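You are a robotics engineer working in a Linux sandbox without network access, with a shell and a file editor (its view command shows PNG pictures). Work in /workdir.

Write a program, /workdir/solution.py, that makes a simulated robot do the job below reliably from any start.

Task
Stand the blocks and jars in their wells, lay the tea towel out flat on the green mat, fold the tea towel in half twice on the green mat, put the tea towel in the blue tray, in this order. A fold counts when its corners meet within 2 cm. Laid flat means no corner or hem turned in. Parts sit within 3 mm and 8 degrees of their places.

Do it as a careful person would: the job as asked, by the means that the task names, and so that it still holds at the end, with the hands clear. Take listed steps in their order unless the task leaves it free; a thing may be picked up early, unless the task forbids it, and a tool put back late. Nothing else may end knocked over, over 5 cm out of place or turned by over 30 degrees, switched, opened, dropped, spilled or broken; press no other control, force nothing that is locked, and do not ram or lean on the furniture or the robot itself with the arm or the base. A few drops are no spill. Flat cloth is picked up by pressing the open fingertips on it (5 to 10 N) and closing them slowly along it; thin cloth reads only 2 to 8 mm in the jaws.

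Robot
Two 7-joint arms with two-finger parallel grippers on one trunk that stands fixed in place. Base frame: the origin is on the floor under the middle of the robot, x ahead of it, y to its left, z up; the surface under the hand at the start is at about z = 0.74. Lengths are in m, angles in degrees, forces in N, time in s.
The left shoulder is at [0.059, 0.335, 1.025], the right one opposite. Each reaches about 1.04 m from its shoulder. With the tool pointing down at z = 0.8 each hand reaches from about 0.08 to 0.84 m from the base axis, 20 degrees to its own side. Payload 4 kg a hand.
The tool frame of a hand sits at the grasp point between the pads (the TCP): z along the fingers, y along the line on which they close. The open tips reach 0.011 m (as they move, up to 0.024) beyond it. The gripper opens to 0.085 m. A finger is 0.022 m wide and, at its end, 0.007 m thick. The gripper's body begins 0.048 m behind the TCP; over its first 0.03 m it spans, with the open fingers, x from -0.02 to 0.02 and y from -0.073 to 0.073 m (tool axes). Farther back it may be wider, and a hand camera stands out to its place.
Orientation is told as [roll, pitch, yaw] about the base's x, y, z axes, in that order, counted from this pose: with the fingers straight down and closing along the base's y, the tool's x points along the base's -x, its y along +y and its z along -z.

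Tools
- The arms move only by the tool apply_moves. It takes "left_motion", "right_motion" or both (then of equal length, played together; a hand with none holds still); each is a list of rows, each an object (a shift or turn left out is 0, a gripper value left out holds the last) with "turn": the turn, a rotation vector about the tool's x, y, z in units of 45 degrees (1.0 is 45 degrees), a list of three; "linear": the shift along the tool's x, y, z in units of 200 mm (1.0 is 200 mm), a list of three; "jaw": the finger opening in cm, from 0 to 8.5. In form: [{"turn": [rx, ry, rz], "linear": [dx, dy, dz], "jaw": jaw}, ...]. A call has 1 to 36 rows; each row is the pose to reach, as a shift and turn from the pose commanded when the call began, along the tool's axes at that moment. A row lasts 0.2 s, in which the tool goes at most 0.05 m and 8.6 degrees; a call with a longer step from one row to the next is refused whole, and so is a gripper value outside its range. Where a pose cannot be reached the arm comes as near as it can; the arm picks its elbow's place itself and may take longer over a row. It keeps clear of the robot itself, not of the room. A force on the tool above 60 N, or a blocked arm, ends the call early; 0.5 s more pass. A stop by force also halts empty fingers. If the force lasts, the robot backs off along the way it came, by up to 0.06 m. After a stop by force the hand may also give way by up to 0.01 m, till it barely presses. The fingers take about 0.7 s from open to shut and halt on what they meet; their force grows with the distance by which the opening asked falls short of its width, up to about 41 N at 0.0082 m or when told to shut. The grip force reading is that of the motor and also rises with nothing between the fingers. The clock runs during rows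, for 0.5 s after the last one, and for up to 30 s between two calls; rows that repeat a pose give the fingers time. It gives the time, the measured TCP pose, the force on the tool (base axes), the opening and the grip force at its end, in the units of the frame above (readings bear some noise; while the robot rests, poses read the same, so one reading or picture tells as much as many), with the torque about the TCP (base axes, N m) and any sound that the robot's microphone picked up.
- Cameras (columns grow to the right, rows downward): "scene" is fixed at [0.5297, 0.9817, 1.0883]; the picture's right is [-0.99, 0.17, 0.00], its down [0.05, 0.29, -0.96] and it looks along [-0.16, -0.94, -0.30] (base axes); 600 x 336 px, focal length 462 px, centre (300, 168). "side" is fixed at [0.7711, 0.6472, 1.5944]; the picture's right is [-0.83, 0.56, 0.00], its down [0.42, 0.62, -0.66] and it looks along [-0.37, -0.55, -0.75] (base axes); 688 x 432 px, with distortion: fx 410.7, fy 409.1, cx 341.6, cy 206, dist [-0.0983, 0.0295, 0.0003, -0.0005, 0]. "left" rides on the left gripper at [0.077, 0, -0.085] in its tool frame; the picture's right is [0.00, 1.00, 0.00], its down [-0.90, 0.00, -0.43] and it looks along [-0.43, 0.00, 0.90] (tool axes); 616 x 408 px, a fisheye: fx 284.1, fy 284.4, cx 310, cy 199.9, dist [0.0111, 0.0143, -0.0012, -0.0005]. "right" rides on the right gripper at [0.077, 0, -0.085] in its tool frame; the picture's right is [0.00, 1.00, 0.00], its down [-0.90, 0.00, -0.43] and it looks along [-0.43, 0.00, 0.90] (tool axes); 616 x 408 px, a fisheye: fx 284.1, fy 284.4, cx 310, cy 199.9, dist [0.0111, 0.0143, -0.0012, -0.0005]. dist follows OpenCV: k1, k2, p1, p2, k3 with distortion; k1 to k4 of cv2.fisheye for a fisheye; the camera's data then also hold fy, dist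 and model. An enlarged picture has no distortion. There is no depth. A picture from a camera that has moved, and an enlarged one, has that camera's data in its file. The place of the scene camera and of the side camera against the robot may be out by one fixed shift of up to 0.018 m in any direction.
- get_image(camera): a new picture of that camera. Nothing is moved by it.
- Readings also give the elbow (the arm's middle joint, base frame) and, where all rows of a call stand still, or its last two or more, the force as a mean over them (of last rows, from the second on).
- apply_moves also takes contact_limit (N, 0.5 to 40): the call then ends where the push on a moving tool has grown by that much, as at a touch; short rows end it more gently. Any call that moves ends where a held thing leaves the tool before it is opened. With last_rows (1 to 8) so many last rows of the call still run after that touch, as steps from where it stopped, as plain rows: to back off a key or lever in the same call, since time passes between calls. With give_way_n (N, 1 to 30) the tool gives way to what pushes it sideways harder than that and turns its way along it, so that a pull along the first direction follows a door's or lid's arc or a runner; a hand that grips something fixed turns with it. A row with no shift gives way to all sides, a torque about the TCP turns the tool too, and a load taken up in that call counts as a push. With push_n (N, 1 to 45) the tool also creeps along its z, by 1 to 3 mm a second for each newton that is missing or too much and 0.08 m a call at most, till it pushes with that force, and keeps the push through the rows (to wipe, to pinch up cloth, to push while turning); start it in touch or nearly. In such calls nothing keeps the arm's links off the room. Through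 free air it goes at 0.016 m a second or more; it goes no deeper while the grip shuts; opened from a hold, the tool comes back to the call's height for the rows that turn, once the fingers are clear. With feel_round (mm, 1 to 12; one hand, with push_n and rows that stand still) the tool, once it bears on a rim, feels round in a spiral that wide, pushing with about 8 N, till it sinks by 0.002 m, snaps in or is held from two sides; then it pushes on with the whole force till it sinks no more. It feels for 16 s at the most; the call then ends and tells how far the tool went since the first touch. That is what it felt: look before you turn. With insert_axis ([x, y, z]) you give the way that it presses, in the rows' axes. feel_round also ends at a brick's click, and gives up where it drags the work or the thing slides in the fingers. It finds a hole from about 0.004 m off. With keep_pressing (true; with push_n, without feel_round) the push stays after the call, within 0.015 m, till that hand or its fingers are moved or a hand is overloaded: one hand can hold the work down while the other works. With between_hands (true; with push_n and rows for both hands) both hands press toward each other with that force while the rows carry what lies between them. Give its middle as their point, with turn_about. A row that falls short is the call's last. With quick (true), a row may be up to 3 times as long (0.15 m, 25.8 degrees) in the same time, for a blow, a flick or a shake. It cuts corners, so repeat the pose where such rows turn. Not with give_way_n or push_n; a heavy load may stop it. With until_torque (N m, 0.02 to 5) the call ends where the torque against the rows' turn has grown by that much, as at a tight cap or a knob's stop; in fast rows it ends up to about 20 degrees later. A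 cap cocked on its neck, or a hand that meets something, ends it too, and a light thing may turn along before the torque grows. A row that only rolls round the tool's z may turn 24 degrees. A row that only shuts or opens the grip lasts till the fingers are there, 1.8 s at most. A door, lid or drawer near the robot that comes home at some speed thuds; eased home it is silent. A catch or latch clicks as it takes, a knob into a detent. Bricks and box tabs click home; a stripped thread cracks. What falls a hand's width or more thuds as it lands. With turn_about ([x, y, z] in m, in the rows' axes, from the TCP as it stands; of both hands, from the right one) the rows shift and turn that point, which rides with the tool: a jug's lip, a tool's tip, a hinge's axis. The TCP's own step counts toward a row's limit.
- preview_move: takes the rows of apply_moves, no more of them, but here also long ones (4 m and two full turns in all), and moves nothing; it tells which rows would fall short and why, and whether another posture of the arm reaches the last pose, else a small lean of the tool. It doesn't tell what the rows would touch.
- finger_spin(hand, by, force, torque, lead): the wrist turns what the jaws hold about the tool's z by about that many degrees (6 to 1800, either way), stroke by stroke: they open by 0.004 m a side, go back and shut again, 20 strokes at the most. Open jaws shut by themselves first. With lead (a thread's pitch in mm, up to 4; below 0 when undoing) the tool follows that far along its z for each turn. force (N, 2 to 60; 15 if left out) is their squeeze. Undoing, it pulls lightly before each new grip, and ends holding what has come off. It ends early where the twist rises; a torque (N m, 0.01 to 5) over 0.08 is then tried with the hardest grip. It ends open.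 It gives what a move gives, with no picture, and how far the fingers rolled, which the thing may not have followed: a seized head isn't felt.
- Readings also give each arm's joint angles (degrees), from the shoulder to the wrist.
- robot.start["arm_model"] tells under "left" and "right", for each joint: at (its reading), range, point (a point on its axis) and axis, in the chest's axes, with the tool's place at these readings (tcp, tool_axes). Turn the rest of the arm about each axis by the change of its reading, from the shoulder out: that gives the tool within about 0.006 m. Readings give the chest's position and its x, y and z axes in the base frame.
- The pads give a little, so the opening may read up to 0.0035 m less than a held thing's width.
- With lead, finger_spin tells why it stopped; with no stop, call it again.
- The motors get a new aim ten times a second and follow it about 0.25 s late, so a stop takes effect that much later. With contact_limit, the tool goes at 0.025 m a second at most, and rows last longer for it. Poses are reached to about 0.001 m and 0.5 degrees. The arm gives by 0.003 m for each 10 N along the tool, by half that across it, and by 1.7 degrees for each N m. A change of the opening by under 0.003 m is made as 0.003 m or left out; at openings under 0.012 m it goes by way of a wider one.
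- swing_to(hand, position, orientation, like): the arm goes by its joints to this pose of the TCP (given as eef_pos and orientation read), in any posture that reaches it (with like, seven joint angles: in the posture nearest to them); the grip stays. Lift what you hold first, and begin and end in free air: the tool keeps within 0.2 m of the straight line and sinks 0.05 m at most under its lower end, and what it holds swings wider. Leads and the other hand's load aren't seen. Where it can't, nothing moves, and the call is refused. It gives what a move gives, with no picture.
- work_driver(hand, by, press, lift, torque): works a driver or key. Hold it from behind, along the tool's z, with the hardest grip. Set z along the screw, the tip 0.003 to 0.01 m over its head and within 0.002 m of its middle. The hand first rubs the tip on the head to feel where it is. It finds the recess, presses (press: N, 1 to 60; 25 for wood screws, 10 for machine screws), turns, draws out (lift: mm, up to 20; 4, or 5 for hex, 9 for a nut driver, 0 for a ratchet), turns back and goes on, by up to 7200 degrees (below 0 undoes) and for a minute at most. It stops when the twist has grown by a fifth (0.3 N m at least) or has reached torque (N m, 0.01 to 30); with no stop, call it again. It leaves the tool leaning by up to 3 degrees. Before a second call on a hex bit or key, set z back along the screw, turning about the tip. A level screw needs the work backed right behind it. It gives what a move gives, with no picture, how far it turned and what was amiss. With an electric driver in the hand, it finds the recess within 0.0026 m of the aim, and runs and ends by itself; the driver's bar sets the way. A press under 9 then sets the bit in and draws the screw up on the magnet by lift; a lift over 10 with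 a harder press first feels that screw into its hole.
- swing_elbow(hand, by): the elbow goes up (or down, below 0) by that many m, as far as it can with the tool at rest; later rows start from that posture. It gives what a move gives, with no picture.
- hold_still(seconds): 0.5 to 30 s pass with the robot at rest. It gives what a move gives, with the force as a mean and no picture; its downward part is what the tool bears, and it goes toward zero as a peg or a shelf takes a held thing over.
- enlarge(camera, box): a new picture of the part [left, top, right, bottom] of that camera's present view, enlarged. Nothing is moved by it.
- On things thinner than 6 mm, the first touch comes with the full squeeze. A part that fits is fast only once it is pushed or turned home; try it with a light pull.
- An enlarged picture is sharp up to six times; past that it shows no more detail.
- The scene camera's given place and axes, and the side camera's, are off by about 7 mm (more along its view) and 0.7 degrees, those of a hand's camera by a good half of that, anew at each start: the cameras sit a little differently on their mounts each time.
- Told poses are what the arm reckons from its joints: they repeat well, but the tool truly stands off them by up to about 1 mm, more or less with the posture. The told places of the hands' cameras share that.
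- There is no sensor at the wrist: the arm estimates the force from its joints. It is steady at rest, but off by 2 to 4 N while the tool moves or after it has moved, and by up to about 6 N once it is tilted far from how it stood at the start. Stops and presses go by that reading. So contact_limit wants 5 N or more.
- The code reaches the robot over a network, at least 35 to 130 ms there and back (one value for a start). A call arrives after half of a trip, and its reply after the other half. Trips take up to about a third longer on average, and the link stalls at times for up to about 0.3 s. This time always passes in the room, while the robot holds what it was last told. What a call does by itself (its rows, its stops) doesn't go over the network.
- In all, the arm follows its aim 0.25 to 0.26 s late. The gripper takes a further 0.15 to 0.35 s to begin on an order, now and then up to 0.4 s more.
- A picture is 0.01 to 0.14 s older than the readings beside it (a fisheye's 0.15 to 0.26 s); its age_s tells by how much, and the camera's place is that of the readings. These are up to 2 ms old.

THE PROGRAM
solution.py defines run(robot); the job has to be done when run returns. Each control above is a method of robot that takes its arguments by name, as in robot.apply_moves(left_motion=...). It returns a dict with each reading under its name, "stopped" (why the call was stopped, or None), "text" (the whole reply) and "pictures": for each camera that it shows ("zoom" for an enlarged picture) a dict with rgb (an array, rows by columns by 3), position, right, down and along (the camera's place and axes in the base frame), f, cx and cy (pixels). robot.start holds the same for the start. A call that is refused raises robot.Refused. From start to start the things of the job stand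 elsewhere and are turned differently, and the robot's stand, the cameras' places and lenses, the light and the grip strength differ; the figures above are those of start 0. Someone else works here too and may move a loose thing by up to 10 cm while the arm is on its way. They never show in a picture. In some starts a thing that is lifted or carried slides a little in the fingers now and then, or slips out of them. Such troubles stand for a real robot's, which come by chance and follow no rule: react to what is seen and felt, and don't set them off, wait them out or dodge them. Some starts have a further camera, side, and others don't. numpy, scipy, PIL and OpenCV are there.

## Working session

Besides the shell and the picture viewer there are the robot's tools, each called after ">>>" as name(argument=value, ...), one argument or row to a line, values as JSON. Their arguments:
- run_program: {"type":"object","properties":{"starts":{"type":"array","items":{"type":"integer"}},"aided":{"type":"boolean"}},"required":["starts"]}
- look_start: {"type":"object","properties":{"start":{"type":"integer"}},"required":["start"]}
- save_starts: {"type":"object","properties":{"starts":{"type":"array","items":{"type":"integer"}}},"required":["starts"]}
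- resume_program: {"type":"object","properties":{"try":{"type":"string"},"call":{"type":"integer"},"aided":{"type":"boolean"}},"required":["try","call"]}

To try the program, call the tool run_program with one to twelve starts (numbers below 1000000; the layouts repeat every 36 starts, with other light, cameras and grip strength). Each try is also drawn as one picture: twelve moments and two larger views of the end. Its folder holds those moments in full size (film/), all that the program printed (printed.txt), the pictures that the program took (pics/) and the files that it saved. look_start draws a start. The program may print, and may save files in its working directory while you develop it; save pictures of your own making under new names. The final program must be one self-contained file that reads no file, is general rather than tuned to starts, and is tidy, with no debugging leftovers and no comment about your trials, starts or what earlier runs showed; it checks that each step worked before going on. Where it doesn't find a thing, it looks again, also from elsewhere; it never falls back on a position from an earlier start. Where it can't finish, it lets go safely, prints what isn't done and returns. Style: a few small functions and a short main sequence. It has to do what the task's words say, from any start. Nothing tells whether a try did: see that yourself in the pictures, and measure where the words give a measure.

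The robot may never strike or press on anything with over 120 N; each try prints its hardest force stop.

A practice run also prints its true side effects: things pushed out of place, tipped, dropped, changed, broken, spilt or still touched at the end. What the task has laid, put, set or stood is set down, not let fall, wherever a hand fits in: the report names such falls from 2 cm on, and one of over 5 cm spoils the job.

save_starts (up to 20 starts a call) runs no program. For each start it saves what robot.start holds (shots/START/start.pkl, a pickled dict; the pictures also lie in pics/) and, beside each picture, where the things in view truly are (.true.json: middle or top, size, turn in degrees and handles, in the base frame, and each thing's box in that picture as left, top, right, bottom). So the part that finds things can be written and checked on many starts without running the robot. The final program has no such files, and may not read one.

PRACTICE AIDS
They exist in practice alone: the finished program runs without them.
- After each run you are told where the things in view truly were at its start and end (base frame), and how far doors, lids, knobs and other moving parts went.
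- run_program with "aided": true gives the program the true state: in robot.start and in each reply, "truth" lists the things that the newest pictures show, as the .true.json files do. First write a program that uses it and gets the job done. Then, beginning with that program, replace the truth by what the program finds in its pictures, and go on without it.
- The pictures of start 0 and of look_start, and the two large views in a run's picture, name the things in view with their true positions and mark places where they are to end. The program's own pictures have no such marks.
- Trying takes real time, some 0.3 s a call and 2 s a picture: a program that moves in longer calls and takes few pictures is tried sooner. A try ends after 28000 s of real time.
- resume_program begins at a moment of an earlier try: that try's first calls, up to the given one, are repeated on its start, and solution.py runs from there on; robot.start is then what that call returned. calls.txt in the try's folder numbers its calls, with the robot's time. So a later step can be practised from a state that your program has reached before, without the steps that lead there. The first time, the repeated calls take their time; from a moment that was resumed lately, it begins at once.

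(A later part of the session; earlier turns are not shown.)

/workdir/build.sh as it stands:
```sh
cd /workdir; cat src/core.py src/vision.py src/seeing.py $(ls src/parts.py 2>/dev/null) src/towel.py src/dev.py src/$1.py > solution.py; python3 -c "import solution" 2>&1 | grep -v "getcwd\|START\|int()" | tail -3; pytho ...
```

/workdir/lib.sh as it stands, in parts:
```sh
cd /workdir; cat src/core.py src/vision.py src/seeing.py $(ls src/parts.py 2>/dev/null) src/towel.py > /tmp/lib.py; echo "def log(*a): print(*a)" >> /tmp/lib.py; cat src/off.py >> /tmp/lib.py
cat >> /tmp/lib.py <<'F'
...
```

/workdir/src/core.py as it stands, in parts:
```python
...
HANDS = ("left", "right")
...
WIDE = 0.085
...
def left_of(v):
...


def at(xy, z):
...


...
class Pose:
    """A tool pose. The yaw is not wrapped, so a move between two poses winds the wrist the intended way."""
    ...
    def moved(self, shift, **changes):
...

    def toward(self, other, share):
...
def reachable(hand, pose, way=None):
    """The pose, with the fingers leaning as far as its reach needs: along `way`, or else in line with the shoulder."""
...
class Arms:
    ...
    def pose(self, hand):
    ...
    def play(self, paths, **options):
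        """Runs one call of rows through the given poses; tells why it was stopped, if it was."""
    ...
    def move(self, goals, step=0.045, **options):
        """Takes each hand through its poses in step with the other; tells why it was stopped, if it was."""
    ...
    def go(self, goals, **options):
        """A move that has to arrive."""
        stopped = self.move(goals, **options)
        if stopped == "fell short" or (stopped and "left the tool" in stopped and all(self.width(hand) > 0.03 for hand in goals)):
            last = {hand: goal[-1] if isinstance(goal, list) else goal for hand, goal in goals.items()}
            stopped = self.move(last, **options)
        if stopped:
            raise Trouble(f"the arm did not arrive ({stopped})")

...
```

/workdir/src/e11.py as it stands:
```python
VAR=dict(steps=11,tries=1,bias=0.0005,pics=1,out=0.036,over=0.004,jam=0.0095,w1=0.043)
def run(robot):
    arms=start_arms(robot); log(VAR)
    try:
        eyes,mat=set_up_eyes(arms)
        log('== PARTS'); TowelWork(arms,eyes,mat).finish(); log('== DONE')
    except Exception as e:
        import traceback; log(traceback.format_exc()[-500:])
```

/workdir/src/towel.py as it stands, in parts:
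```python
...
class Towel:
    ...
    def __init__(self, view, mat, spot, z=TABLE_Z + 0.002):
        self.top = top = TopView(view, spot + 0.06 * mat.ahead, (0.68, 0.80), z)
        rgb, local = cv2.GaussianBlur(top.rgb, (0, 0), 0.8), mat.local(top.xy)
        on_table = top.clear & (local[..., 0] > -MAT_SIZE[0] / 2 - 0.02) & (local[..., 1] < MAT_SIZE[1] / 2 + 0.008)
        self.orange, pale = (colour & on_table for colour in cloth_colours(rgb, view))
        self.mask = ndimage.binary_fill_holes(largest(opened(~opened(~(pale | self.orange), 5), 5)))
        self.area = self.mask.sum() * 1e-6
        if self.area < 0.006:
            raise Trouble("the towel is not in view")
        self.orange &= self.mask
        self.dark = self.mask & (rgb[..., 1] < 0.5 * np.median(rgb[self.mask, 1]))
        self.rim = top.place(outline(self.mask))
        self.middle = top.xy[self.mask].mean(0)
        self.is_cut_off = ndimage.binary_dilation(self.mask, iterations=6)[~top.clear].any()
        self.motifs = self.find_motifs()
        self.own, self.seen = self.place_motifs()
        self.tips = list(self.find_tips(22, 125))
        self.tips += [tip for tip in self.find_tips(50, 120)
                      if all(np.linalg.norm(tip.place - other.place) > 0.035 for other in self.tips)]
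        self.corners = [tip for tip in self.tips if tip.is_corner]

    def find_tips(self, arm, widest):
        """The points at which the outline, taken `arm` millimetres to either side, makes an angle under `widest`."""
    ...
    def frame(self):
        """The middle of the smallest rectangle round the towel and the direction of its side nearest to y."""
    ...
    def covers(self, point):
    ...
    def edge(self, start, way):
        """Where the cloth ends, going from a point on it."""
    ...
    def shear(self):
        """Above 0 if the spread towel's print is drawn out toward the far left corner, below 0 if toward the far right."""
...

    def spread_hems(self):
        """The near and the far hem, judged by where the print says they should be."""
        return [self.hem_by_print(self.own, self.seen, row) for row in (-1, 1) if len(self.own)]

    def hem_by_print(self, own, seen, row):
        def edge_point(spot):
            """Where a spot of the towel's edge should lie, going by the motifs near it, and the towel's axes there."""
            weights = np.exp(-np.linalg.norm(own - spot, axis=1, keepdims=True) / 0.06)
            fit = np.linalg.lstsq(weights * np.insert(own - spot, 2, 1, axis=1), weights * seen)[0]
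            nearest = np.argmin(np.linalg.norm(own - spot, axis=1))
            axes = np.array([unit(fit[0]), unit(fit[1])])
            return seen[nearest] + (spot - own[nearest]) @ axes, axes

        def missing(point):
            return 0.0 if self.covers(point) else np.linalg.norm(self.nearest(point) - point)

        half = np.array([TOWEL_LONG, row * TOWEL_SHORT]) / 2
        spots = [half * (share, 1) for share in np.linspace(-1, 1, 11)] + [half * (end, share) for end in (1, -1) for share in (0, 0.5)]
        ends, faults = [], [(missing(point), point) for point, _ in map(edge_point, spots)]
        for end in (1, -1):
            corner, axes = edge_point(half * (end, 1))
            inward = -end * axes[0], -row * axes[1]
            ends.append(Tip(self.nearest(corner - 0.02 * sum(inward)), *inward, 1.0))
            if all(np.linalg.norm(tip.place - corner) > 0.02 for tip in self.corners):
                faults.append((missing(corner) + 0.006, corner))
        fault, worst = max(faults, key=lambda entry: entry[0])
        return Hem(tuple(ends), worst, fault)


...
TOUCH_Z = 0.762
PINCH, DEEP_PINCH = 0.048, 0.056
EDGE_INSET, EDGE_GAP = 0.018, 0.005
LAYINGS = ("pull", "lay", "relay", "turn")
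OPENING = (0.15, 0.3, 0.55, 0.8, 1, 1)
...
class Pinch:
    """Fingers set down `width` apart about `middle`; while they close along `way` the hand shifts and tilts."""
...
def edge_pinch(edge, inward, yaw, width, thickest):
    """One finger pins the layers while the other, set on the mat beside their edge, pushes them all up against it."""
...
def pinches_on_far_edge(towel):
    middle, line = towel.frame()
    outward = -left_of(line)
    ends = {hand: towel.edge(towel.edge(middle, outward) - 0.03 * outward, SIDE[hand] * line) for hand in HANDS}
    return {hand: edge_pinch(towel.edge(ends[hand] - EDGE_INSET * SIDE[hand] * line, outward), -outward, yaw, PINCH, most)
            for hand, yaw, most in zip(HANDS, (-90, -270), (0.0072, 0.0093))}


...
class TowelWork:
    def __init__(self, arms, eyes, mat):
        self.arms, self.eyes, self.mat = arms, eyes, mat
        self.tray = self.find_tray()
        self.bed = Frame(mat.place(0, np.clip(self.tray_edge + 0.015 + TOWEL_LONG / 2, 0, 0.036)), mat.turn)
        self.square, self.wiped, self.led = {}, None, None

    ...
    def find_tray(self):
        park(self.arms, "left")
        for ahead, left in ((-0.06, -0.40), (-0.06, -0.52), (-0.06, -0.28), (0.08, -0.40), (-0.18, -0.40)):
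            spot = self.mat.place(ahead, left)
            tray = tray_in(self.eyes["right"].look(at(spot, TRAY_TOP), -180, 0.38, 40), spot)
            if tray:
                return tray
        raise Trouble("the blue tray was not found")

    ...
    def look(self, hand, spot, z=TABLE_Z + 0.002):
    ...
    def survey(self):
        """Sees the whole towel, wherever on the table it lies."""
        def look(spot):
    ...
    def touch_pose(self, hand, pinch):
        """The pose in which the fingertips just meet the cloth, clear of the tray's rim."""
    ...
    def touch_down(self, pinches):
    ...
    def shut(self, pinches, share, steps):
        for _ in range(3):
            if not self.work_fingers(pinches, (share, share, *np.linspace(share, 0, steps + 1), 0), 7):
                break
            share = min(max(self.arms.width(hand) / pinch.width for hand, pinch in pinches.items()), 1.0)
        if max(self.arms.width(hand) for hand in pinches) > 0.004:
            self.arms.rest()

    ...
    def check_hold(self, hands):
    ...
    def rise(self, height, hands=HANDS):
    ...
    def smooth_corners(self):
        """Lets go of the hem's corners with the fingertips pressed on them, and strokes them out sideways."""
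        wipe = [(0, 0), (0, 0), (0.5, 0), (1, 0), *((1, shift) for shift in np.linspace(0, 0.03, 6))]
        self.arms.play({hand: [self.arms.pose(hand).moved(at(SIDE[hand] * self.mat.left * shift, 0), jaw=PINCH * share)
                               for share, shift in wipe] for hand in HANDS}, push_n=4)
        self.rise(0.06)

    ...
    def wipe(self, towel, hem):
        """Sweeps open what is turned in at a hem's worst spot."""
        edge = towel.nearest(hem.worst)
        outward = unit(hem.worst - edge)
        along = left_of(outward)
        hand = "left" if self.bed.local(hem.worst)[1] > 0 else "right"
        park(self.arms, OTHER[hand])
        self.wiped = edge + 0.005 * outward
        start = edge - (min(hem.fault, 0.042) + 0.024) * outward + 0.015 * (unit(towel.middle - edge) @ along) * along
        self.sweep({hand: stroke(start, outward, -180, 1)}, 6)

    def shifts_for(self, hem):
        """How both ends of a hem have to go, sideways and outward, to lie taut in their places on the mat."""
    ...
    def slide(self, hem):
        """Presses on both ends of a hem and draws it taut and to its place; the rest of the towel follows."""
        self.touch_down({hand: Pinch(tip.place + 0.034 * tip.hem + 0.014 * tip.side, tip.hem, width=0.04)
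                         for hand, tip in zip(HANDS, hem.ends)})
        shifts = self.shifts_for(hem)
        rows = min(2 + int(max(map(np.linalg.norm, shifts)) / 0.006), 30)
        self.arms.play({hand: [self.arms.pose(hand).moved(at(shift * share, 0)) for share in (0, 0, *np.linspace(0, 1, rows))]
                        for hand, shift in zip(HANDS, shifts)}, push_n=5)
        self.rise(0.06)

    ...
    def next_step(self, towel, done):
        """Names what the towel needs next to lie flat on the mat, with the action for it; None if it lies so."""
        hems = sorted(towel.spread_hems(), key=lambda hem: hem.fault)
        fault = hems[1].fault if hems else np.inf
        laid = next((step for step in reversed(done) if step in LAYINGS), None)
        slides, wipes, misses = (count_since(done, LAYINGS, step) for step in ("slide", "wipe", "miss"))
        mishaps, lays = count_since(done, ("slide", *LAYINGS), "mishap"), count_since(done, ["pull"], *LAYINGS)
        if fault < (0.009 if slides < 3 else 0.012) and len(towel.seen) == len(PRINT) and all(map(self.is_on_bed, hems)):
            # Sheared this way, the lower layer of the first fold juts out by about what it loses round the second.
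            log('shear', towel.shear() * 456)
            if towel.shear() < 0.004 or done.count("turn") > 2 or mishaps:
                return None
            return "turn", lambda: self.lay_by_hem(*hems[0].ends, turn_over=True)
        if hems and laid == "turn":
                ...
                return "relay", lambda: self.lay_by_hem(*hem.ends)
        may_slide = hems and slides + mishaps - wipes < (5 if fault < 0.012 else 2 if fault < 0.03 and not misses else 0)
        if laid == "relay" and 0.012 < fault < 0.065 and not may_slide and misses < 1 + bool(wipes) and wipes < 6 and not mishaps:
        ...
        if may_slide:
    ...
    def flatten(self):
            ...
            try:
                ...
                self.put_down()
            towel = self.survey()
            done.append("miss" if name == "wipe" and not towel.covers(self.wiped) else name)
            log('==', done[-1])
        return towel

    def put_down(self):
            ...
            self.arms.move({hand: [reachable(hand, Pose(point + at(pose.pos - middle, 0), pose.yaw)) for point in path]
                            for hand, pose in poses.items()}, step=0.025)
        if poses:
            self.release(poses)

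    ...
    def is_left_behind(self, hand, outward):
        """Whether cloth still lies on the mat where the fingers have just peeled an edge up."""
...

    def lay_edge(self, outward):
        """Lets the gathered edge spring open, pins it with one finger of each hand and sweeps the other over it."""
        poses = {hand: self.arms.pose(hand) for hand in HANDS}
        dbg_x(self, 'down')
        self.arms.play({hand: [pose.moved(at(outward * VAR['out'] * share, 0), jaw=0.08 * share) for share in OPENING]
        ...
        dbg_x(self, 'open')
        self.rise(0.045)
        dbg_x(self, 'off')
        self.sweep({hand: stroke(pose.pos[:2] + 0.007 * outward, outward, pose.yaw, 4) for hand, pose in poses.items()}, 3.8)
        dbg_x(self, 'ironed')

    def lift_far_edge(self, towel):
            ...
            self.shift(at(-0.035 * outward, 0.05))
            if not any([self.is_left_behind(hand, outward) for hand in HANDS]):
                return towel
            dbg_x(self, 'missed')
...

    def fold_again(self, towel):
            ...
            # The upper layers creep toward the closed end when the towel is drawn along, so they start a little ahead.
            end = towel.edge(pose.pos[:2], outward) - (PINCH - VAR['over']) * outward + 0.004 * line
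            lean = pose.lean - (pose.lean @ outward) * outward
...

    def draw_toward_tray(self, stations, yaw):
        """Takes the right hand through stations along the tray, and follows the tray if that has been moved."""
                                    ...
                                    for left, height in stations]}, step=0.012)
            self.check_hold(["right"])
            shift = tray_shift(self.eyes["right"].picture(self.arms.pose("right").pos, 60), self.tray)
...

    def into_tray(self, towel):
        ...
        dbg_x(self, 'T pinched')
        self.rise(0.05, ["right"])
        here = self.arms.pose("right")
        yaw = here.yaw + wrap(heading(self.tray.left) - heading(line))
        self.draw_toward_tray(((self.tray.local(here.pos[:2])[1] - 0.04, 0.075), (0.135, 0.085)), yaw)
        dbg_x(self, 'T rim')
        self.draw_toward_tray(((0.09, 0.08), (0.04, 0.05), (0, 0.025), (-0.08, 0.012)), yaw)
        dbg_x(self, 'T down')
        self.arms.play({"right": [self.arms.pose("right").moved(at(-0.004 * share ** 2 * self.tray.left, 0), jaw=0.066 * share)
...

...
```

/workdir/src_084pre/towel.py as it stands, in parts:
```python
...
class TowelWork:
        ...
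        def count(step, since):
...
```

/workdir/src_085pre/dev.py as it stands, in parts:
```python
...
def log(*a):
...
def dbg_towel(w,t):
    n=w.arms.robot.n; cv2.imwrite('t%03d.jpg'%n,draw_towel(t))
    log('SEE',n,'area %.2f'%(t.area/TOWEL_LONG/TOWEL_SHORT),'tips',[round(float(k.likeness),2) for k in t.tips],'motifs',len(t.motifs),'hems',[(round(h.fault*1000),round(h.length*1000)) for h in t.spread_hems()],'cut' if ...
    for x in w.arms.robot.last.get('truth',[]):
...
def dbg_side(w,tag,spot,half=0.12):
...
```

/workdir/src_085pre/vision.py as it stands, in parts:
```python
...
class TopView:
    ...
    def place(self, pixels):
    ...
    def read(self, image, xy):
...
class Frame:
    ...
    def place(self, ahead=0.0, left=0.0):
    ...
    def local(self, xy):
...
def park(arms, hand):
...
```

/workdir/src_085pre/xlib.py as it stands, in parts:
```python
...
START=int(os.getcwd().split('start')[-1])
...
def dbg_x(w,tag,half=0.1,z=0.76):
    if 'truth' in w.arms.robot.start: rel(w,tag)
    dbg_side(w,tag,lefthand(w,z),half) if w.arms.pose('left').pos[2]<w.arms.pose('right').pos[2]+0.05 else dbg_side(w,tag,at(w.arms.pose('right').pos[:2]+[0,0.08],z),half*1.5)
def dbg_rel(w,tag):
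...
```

View /workdir/v/m.png

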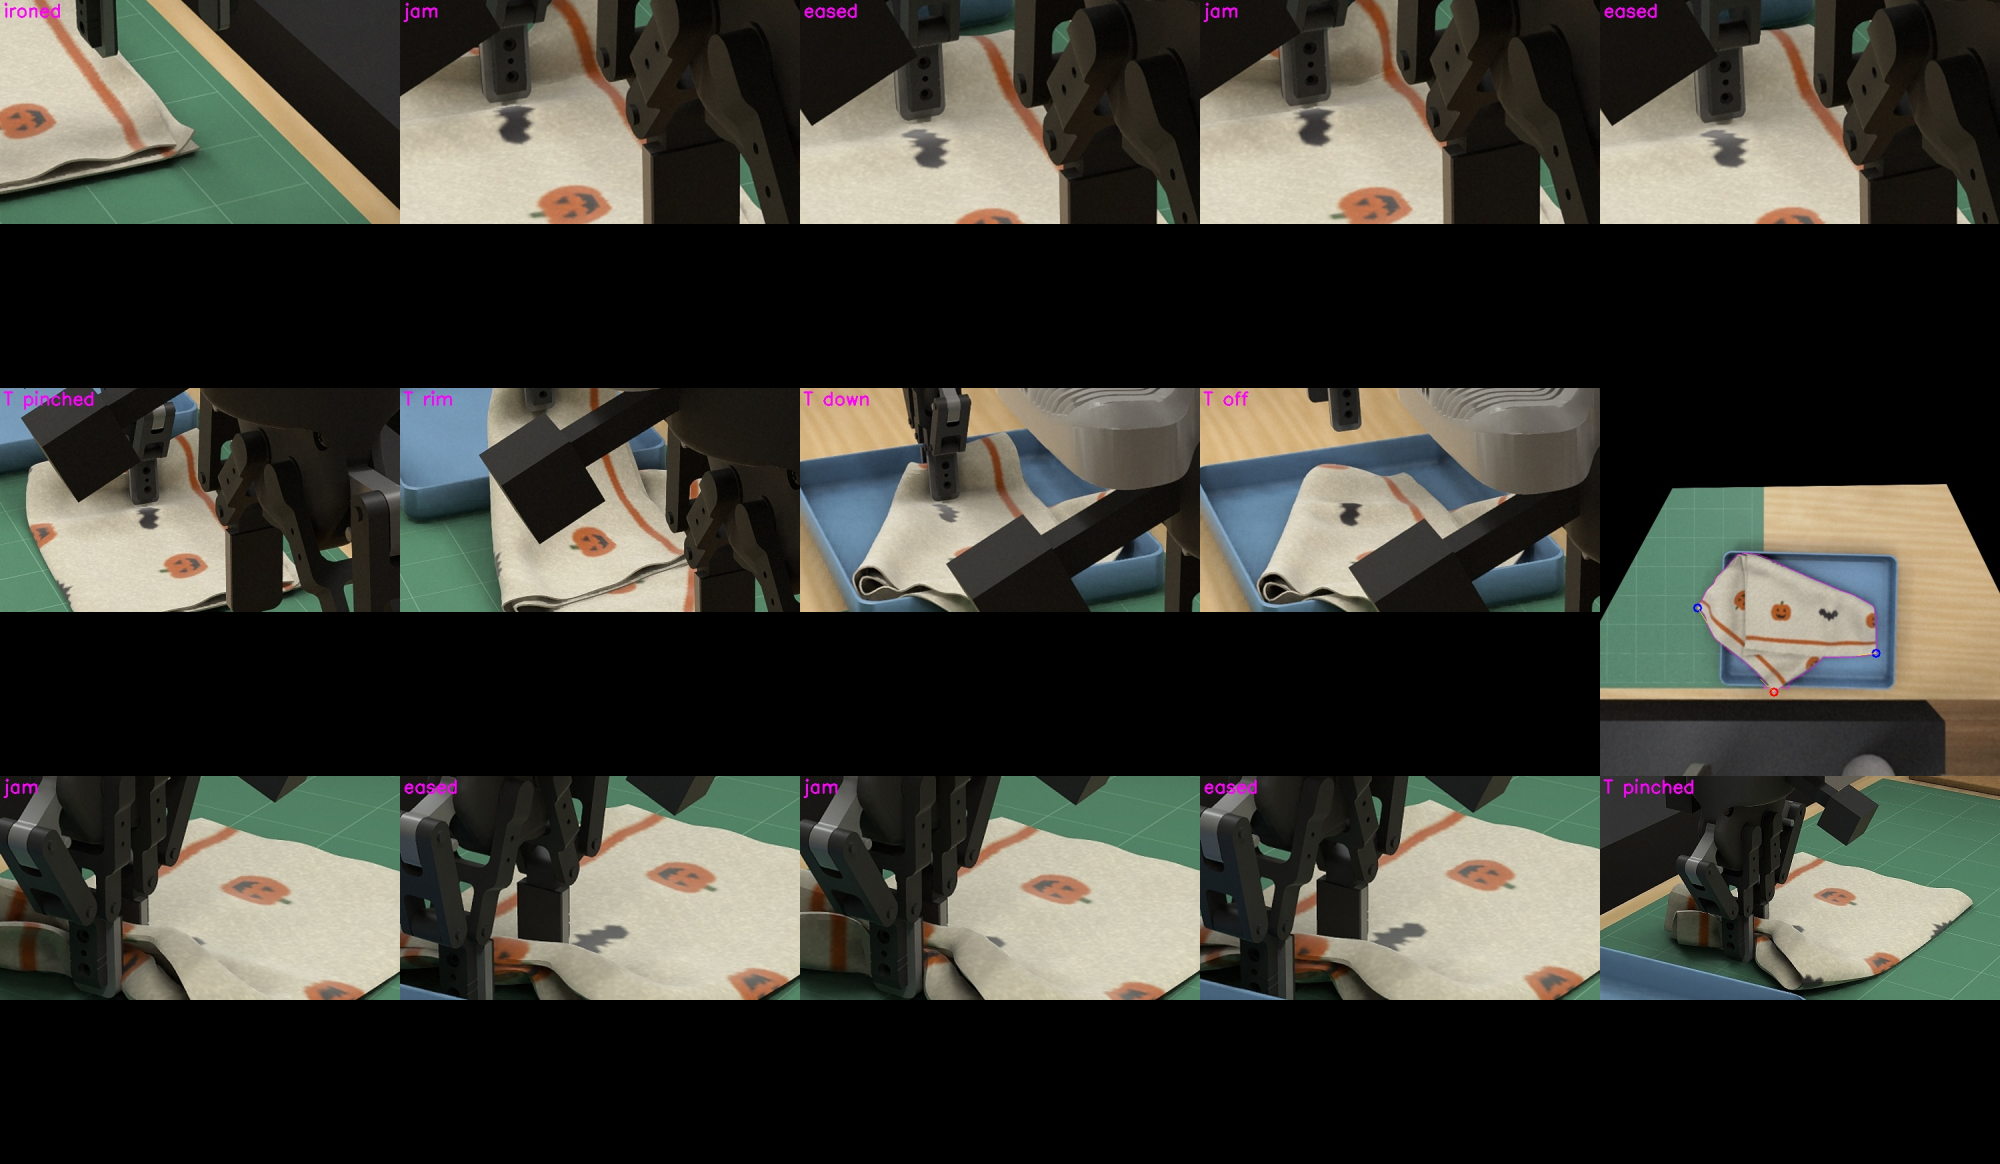

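```bash
cd /workdir && rm -rf src_085 && cp -r src src_085 && python3 - <<'E'
p='src/towel.py'; s=open(p).read()
def rep(a,b):
    global s
    assert s.count(a)==1,(s.count(a),a)
    s=s.replace(a,b)
def cut(a,b,new):
    global s
    i=s.index(a); j=s.index(b,i); s=s[:i]+new+s[j:]
rep("faults.append((missing(corner) + 0.006, corner))","faults.append((max(missing(corner), 0.0125), corner))")
rep("""        self.corners = [tip for tip in self.tips if tip.is_corner]
""","""        self.corners = [tip for tip in self.tips if tip.is_corner]
        self.hems = [self.hem_by_print(row) for row in (-1, 1) if len(self.own)]
""")
cut("    def spread_hems(self):","        def edge_point(spot):",'''    def is_flatter_than(self, other):
        faults = [sum(hem.fault for hem in towel.hems) if towel.hems else np.inf for towel in (self, other)]
        return faults[0] < faults[1] - 0.005 or self.area > 1.012 * other.area

    def hem_by_print(self, row):
        """The near or the far hem, judged by where the print says it should be."""
        own, seen = self.own, self.seen

''')
rep("sorted(towel.spread_hems(), key","sorted(towel.hems, key")
rep("        self.wiped = edge + 0.005 * outward\n","")
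rep("self.square, self.wiped, self.led = {}, None, None","self.square, self.led = {}, None")
rep("""            towel = self.survey()
            done.append("miss" if name == "wipe" and not towel.covers(self.wiped) else name)
""","""            before, towel = towel, self.survey()
            done.append("miss" if name == "wipe" and not towel.is_flatter_than(before) else name)
""")
rep("if fault < (0.009 if slides < 3 else 0.012) and","allowed = 0.009 if slides < 3 else 0.012 if done.count(\"turn\") < 4 else 0.013\n        if fault < allowed and")
rep("towel.shear() < 0.004","towel.shear() < 0.007")
rep("< (5 if fault < 0.012 else 2 if fault < 0.03 and not misses else 0)","< (5 if fault < allowed + 0.003 else 2 if fault < 0.026 and not misses else 0)")
cut("        self.touch_down({hand: Pinch(tip.place + 0.034","        self.rise(0.06)",'''        presses = {hand: Pinch(tip.place + 0.034 * tip.hem + 0.014 * tip.side, tip.hem, width=0.04) for hand, tip in zip(HANDS, hem.ends)}
        self.touch_down(presses)
        shifts, paths = self.shifts_for(hem), {}
        shares = (0, 0, *np.linspace(0, 1, min(2 + int(max(map(np.linalg.norm, shifts)) / 0.006), 30)))
        for (hand, press), shift in zip(presses.items(), shifts):
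            here, goal = self.arms.pose(hand), self.touch_pose(hand, replace(press, middle=press.middle + shift))
            paths[hand] = [here.toward(replace(goal, yaw=here.yaw, jaw=None), share) for share in shares]
        self.arms.play(paths, push_n=5)
''')
rep("zip(HANDS, (-90, -270), (0.0072, 0.0093))","zip(HANDS, (-90, -270), (0.0072, WIDE))")
rep("PINCH, DEEP_PINCH = 0.048, 0.056\n","PINCH = 0.048\nEND_PINCHES = ((0.012, 0.056), (0.0, 0.076), (0.02, 0.044), (-0.01, 0.056), (0.008, 0.066))\n")
cut("    def lay_edge(self, outward):","        dbg_x(self, 'down')",'''    def lay_edge(self, outward, hands=HANDS, gathered=PINCH):
        """Lets the gathered edge spring open, pins it with one finger of each hand and sweeps the other over it."""
        poses = {hand: self.arms.pose(hand) for hand in hands}
''')
rep("""        self.rise(0.045)
""","""        self.rise(0.045, hands)
""")
rep("for hand, pose in poses.items()}, 3.8)","for hand, pose in poses.items()},\n                   (gathered + 0.005) / 0.014)")
rep("""        for _ in range(3):
            pinches = pinches_on_far_edge(towel)""","""        for attempt in range(5):
            pinches = pinches_on_far_edge(towel)""")
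rep("""            if not any([self.is_left_behind(hand, outward) for hand in HANDS]):
""","""            is_loose = attempt < 2 and self.arms.width("left") > pinches["left"].thickest
            if not any([self.is_left_behind(hand, outward) for hand in HANDS]) and not is_loose:
""")
rep("outward + 0.004 * line","outward + 0.001 * line")
cut("    def draw_toward_tray(self, stations, yaw):","            self.check_hold([\"right\"])",'''    def take_closed_end(self, towel):
        """Pinches all four layers at the closed end, in another way if one stays loose; gives the towel's line and the way."""
        park(self.arms, "left")
        order = END_PINCHES[START % 3:3] + END_PINCHES[:START % 3] + END_PINCHES[3:]
        for n, (aside, width) in enumerate(order):
            middle, line = towel.frame()
            pinch = edge_pinch(towel.edge(middle + aside * left_of(line), -line), line, -180, width, 0.0092)
            self.pinch({"right": pinch}, int(width / 0.0037))
            log('END', aside, width, self.arms.width("right") * 1000); dbg_x(self, 'T pinched', 0.05)
            if n < VAR['waste']:
                self.rise(0.04, ["right"]); dbg_x(self, 'T up %d' % (width * 1000), 0.06); self.rise(-0.04, ["right"])
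            elif self.arms.width("right") < pinch.thickest or (aside, width) == END_PINCHES[-1]:
                return line, aside, width
            self.rise(0.015, ["right"])
            self.lay_edge(-line, ["right"], width)
            towel = self.look("right", middle)

    def draw_toward_tray(self, stations, aside, yaw):
        """Takes the right hand through stations along the tray, and follows the tray if that has been moved."""
        for _ in range(3):
            self.arms.go({"right": [reachable("right", Pose(at(self.tray.place(-aside, left), TOUCH_Z + height), yaw))
                                    for left, height in stations]}, step=0.012)
''')
cut("""        park(self.arms, "left")
        middle, line = towel.frame()
        self.pinch({"right": edge_pinch""","        self.rise(0.05, [\"right\"])","        line, aside, width = self.take_closed_end(towel)\n")
cut("        self.draw_toward_tray(((self.tray.local(here","        dbg_x(self, 'T down')",'''        self.draw_toward_tray(((self.tray.local(here.pos[:2])[1] - 0.04, 0.075), (0.135, 0.075)), aside, yaw)
        dbg_x(self, 'T rim')
        self.draw_toward_tray(((0.10, 0.055), (0.07, 0.025), (width - 0.136, 0.012)), aside, yaw)
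''')
open(p,'w').write(s)
p='src/core.py'; s=open(p).read()
rep("""            stopped = self.move(last, **options)
""","""            stopped = self.move({hand: [reachable(hand, self.pose(hand)), goal] for hand, goal in last.items()}, **options)
""")
open(p,'w').write(s)
p='src/dev.py'; s=open(p).read(); s=s.replace("t.spread_hems()","t.hems"); open(p,'w').write(s)
p='src/xlib.py'; s=open(p).read()
rep("if w.arms.pose('left').pos[2]<w.arms.pose('right').pos[2]+0.05 else dbg_side(w,tag,at(w.arms.pose('right').pos[:2]+[0,0.08],z),half*1.5)","if w.arms.pose('left').pos[2]<min(0.85,w.arms.pose('right').pos[2]+0.05) else dbg_side(w,tag,at(w.arms.pose('right').pos[:2]+[0,0.02],z),half*1.5)")
open(p,'w').write(s)
E
grep -n "PARKED" src/vision.py | head -2; grep -n "def dbg_x" -A3 src/xlib.py | cut -c1-200; grep -n "^START" src/*.py | cut -c1-150; sed -i 's/steps=11/steps=7,waste=2/' src/e11.py; bash bx.sh e11; python3 -m py_compile solution.py; bash lib.sh; sed -i 's/t.spread_hems()/t.hems/' /tmp/t_fl.py /tmp/t_pm.py; python3 /tmp/t_fl.py | sed -n '5,7p'
```

```text
237:PARKED = {"left": Pose(np.array([0.45, 0.55, 0.97]), -180.0), "right": Pose(np.array([0.45, -0.40, 0.97]), -180.0)}
244:    if np.linalg.norm(arms.pose(hand).pos - PARKED[hand].pos) > 0.02:
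90:def dbg_x(w,tag,half=0.1,z=0.76):
91-    if 'truth' in w.arms.robot.start: rel(w,tag)
92-    dbg_side(w,tag,lefthand(w,z),half) if w.arms.pose('left').pos[2]<min(0.85,w.arms.pose('right').pos[2]+0.05) else dbg_side(w,tag,at(w.arms.pose('right').pos[:2]+[0,0.02],z),half*1.5)
93-def dbg_rel(w,tag):
src/e12.py:3:START=int(os.getcwd().split('start')[-1])
src/e13.py:3:START=int(os.getcwd().split('start')[-1])
src/e14.py:2:START=int(os.getcwd().split('start')[-1])
src/e4.py:1:START=int(os.getcwd().split('start')[-1]); VAR={'inset':0.029 if START%2 else 0.017}
src/e5.py:1:START=int(os.getcwd().split('start')[-1]); VAR={'inset':0.029, 'across':START%2}
src/e6.py:1:START=int(os.getcwd().split('start')[-1]); VAR={'inset':0.029, 'across':0}
src/e7.py:1:START=int(os.getcwd().split('start')[-1]); K=START//36
src/xlib.py:2:START=int(os.getcwd().split('start')[-1])
undefined {}
253 115 15 15 4 [(4, 453), (8, 456)] [0.32 0.41 0.5 ]
254 171 15 15 3 [(12, 449), (8, 453)] [0.46 0.55 0.64]
255 110 15 15 4 [(5, 454), (8, 451)] [0.32 0.4  0.5 ]
```

```bash
cd /workdir && python3 - <<'E'
p='src/towel.py'; s=open(p).read()
def rep(a,b):
    global s
    assert s.count(a)==1,(s.count(a),a)
    s=s.replace(a,b)
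rep("""allowed = 0.009 if slides < 3 else 0.012 if done.count("turn") < 4 else 0.013""","""allowed = 0.013 if done.count("turn") > 4 else 0.012 if slides > 2 else 0.009""")
rep("5 if fault < allowed + 0.003 else","5 if fault < max(allowed, 0.012) else")
open(p,'w').write(s)
E
bash bx.sh e11; python3 -m py_compile solution.py
```

```text
undefined {}
```

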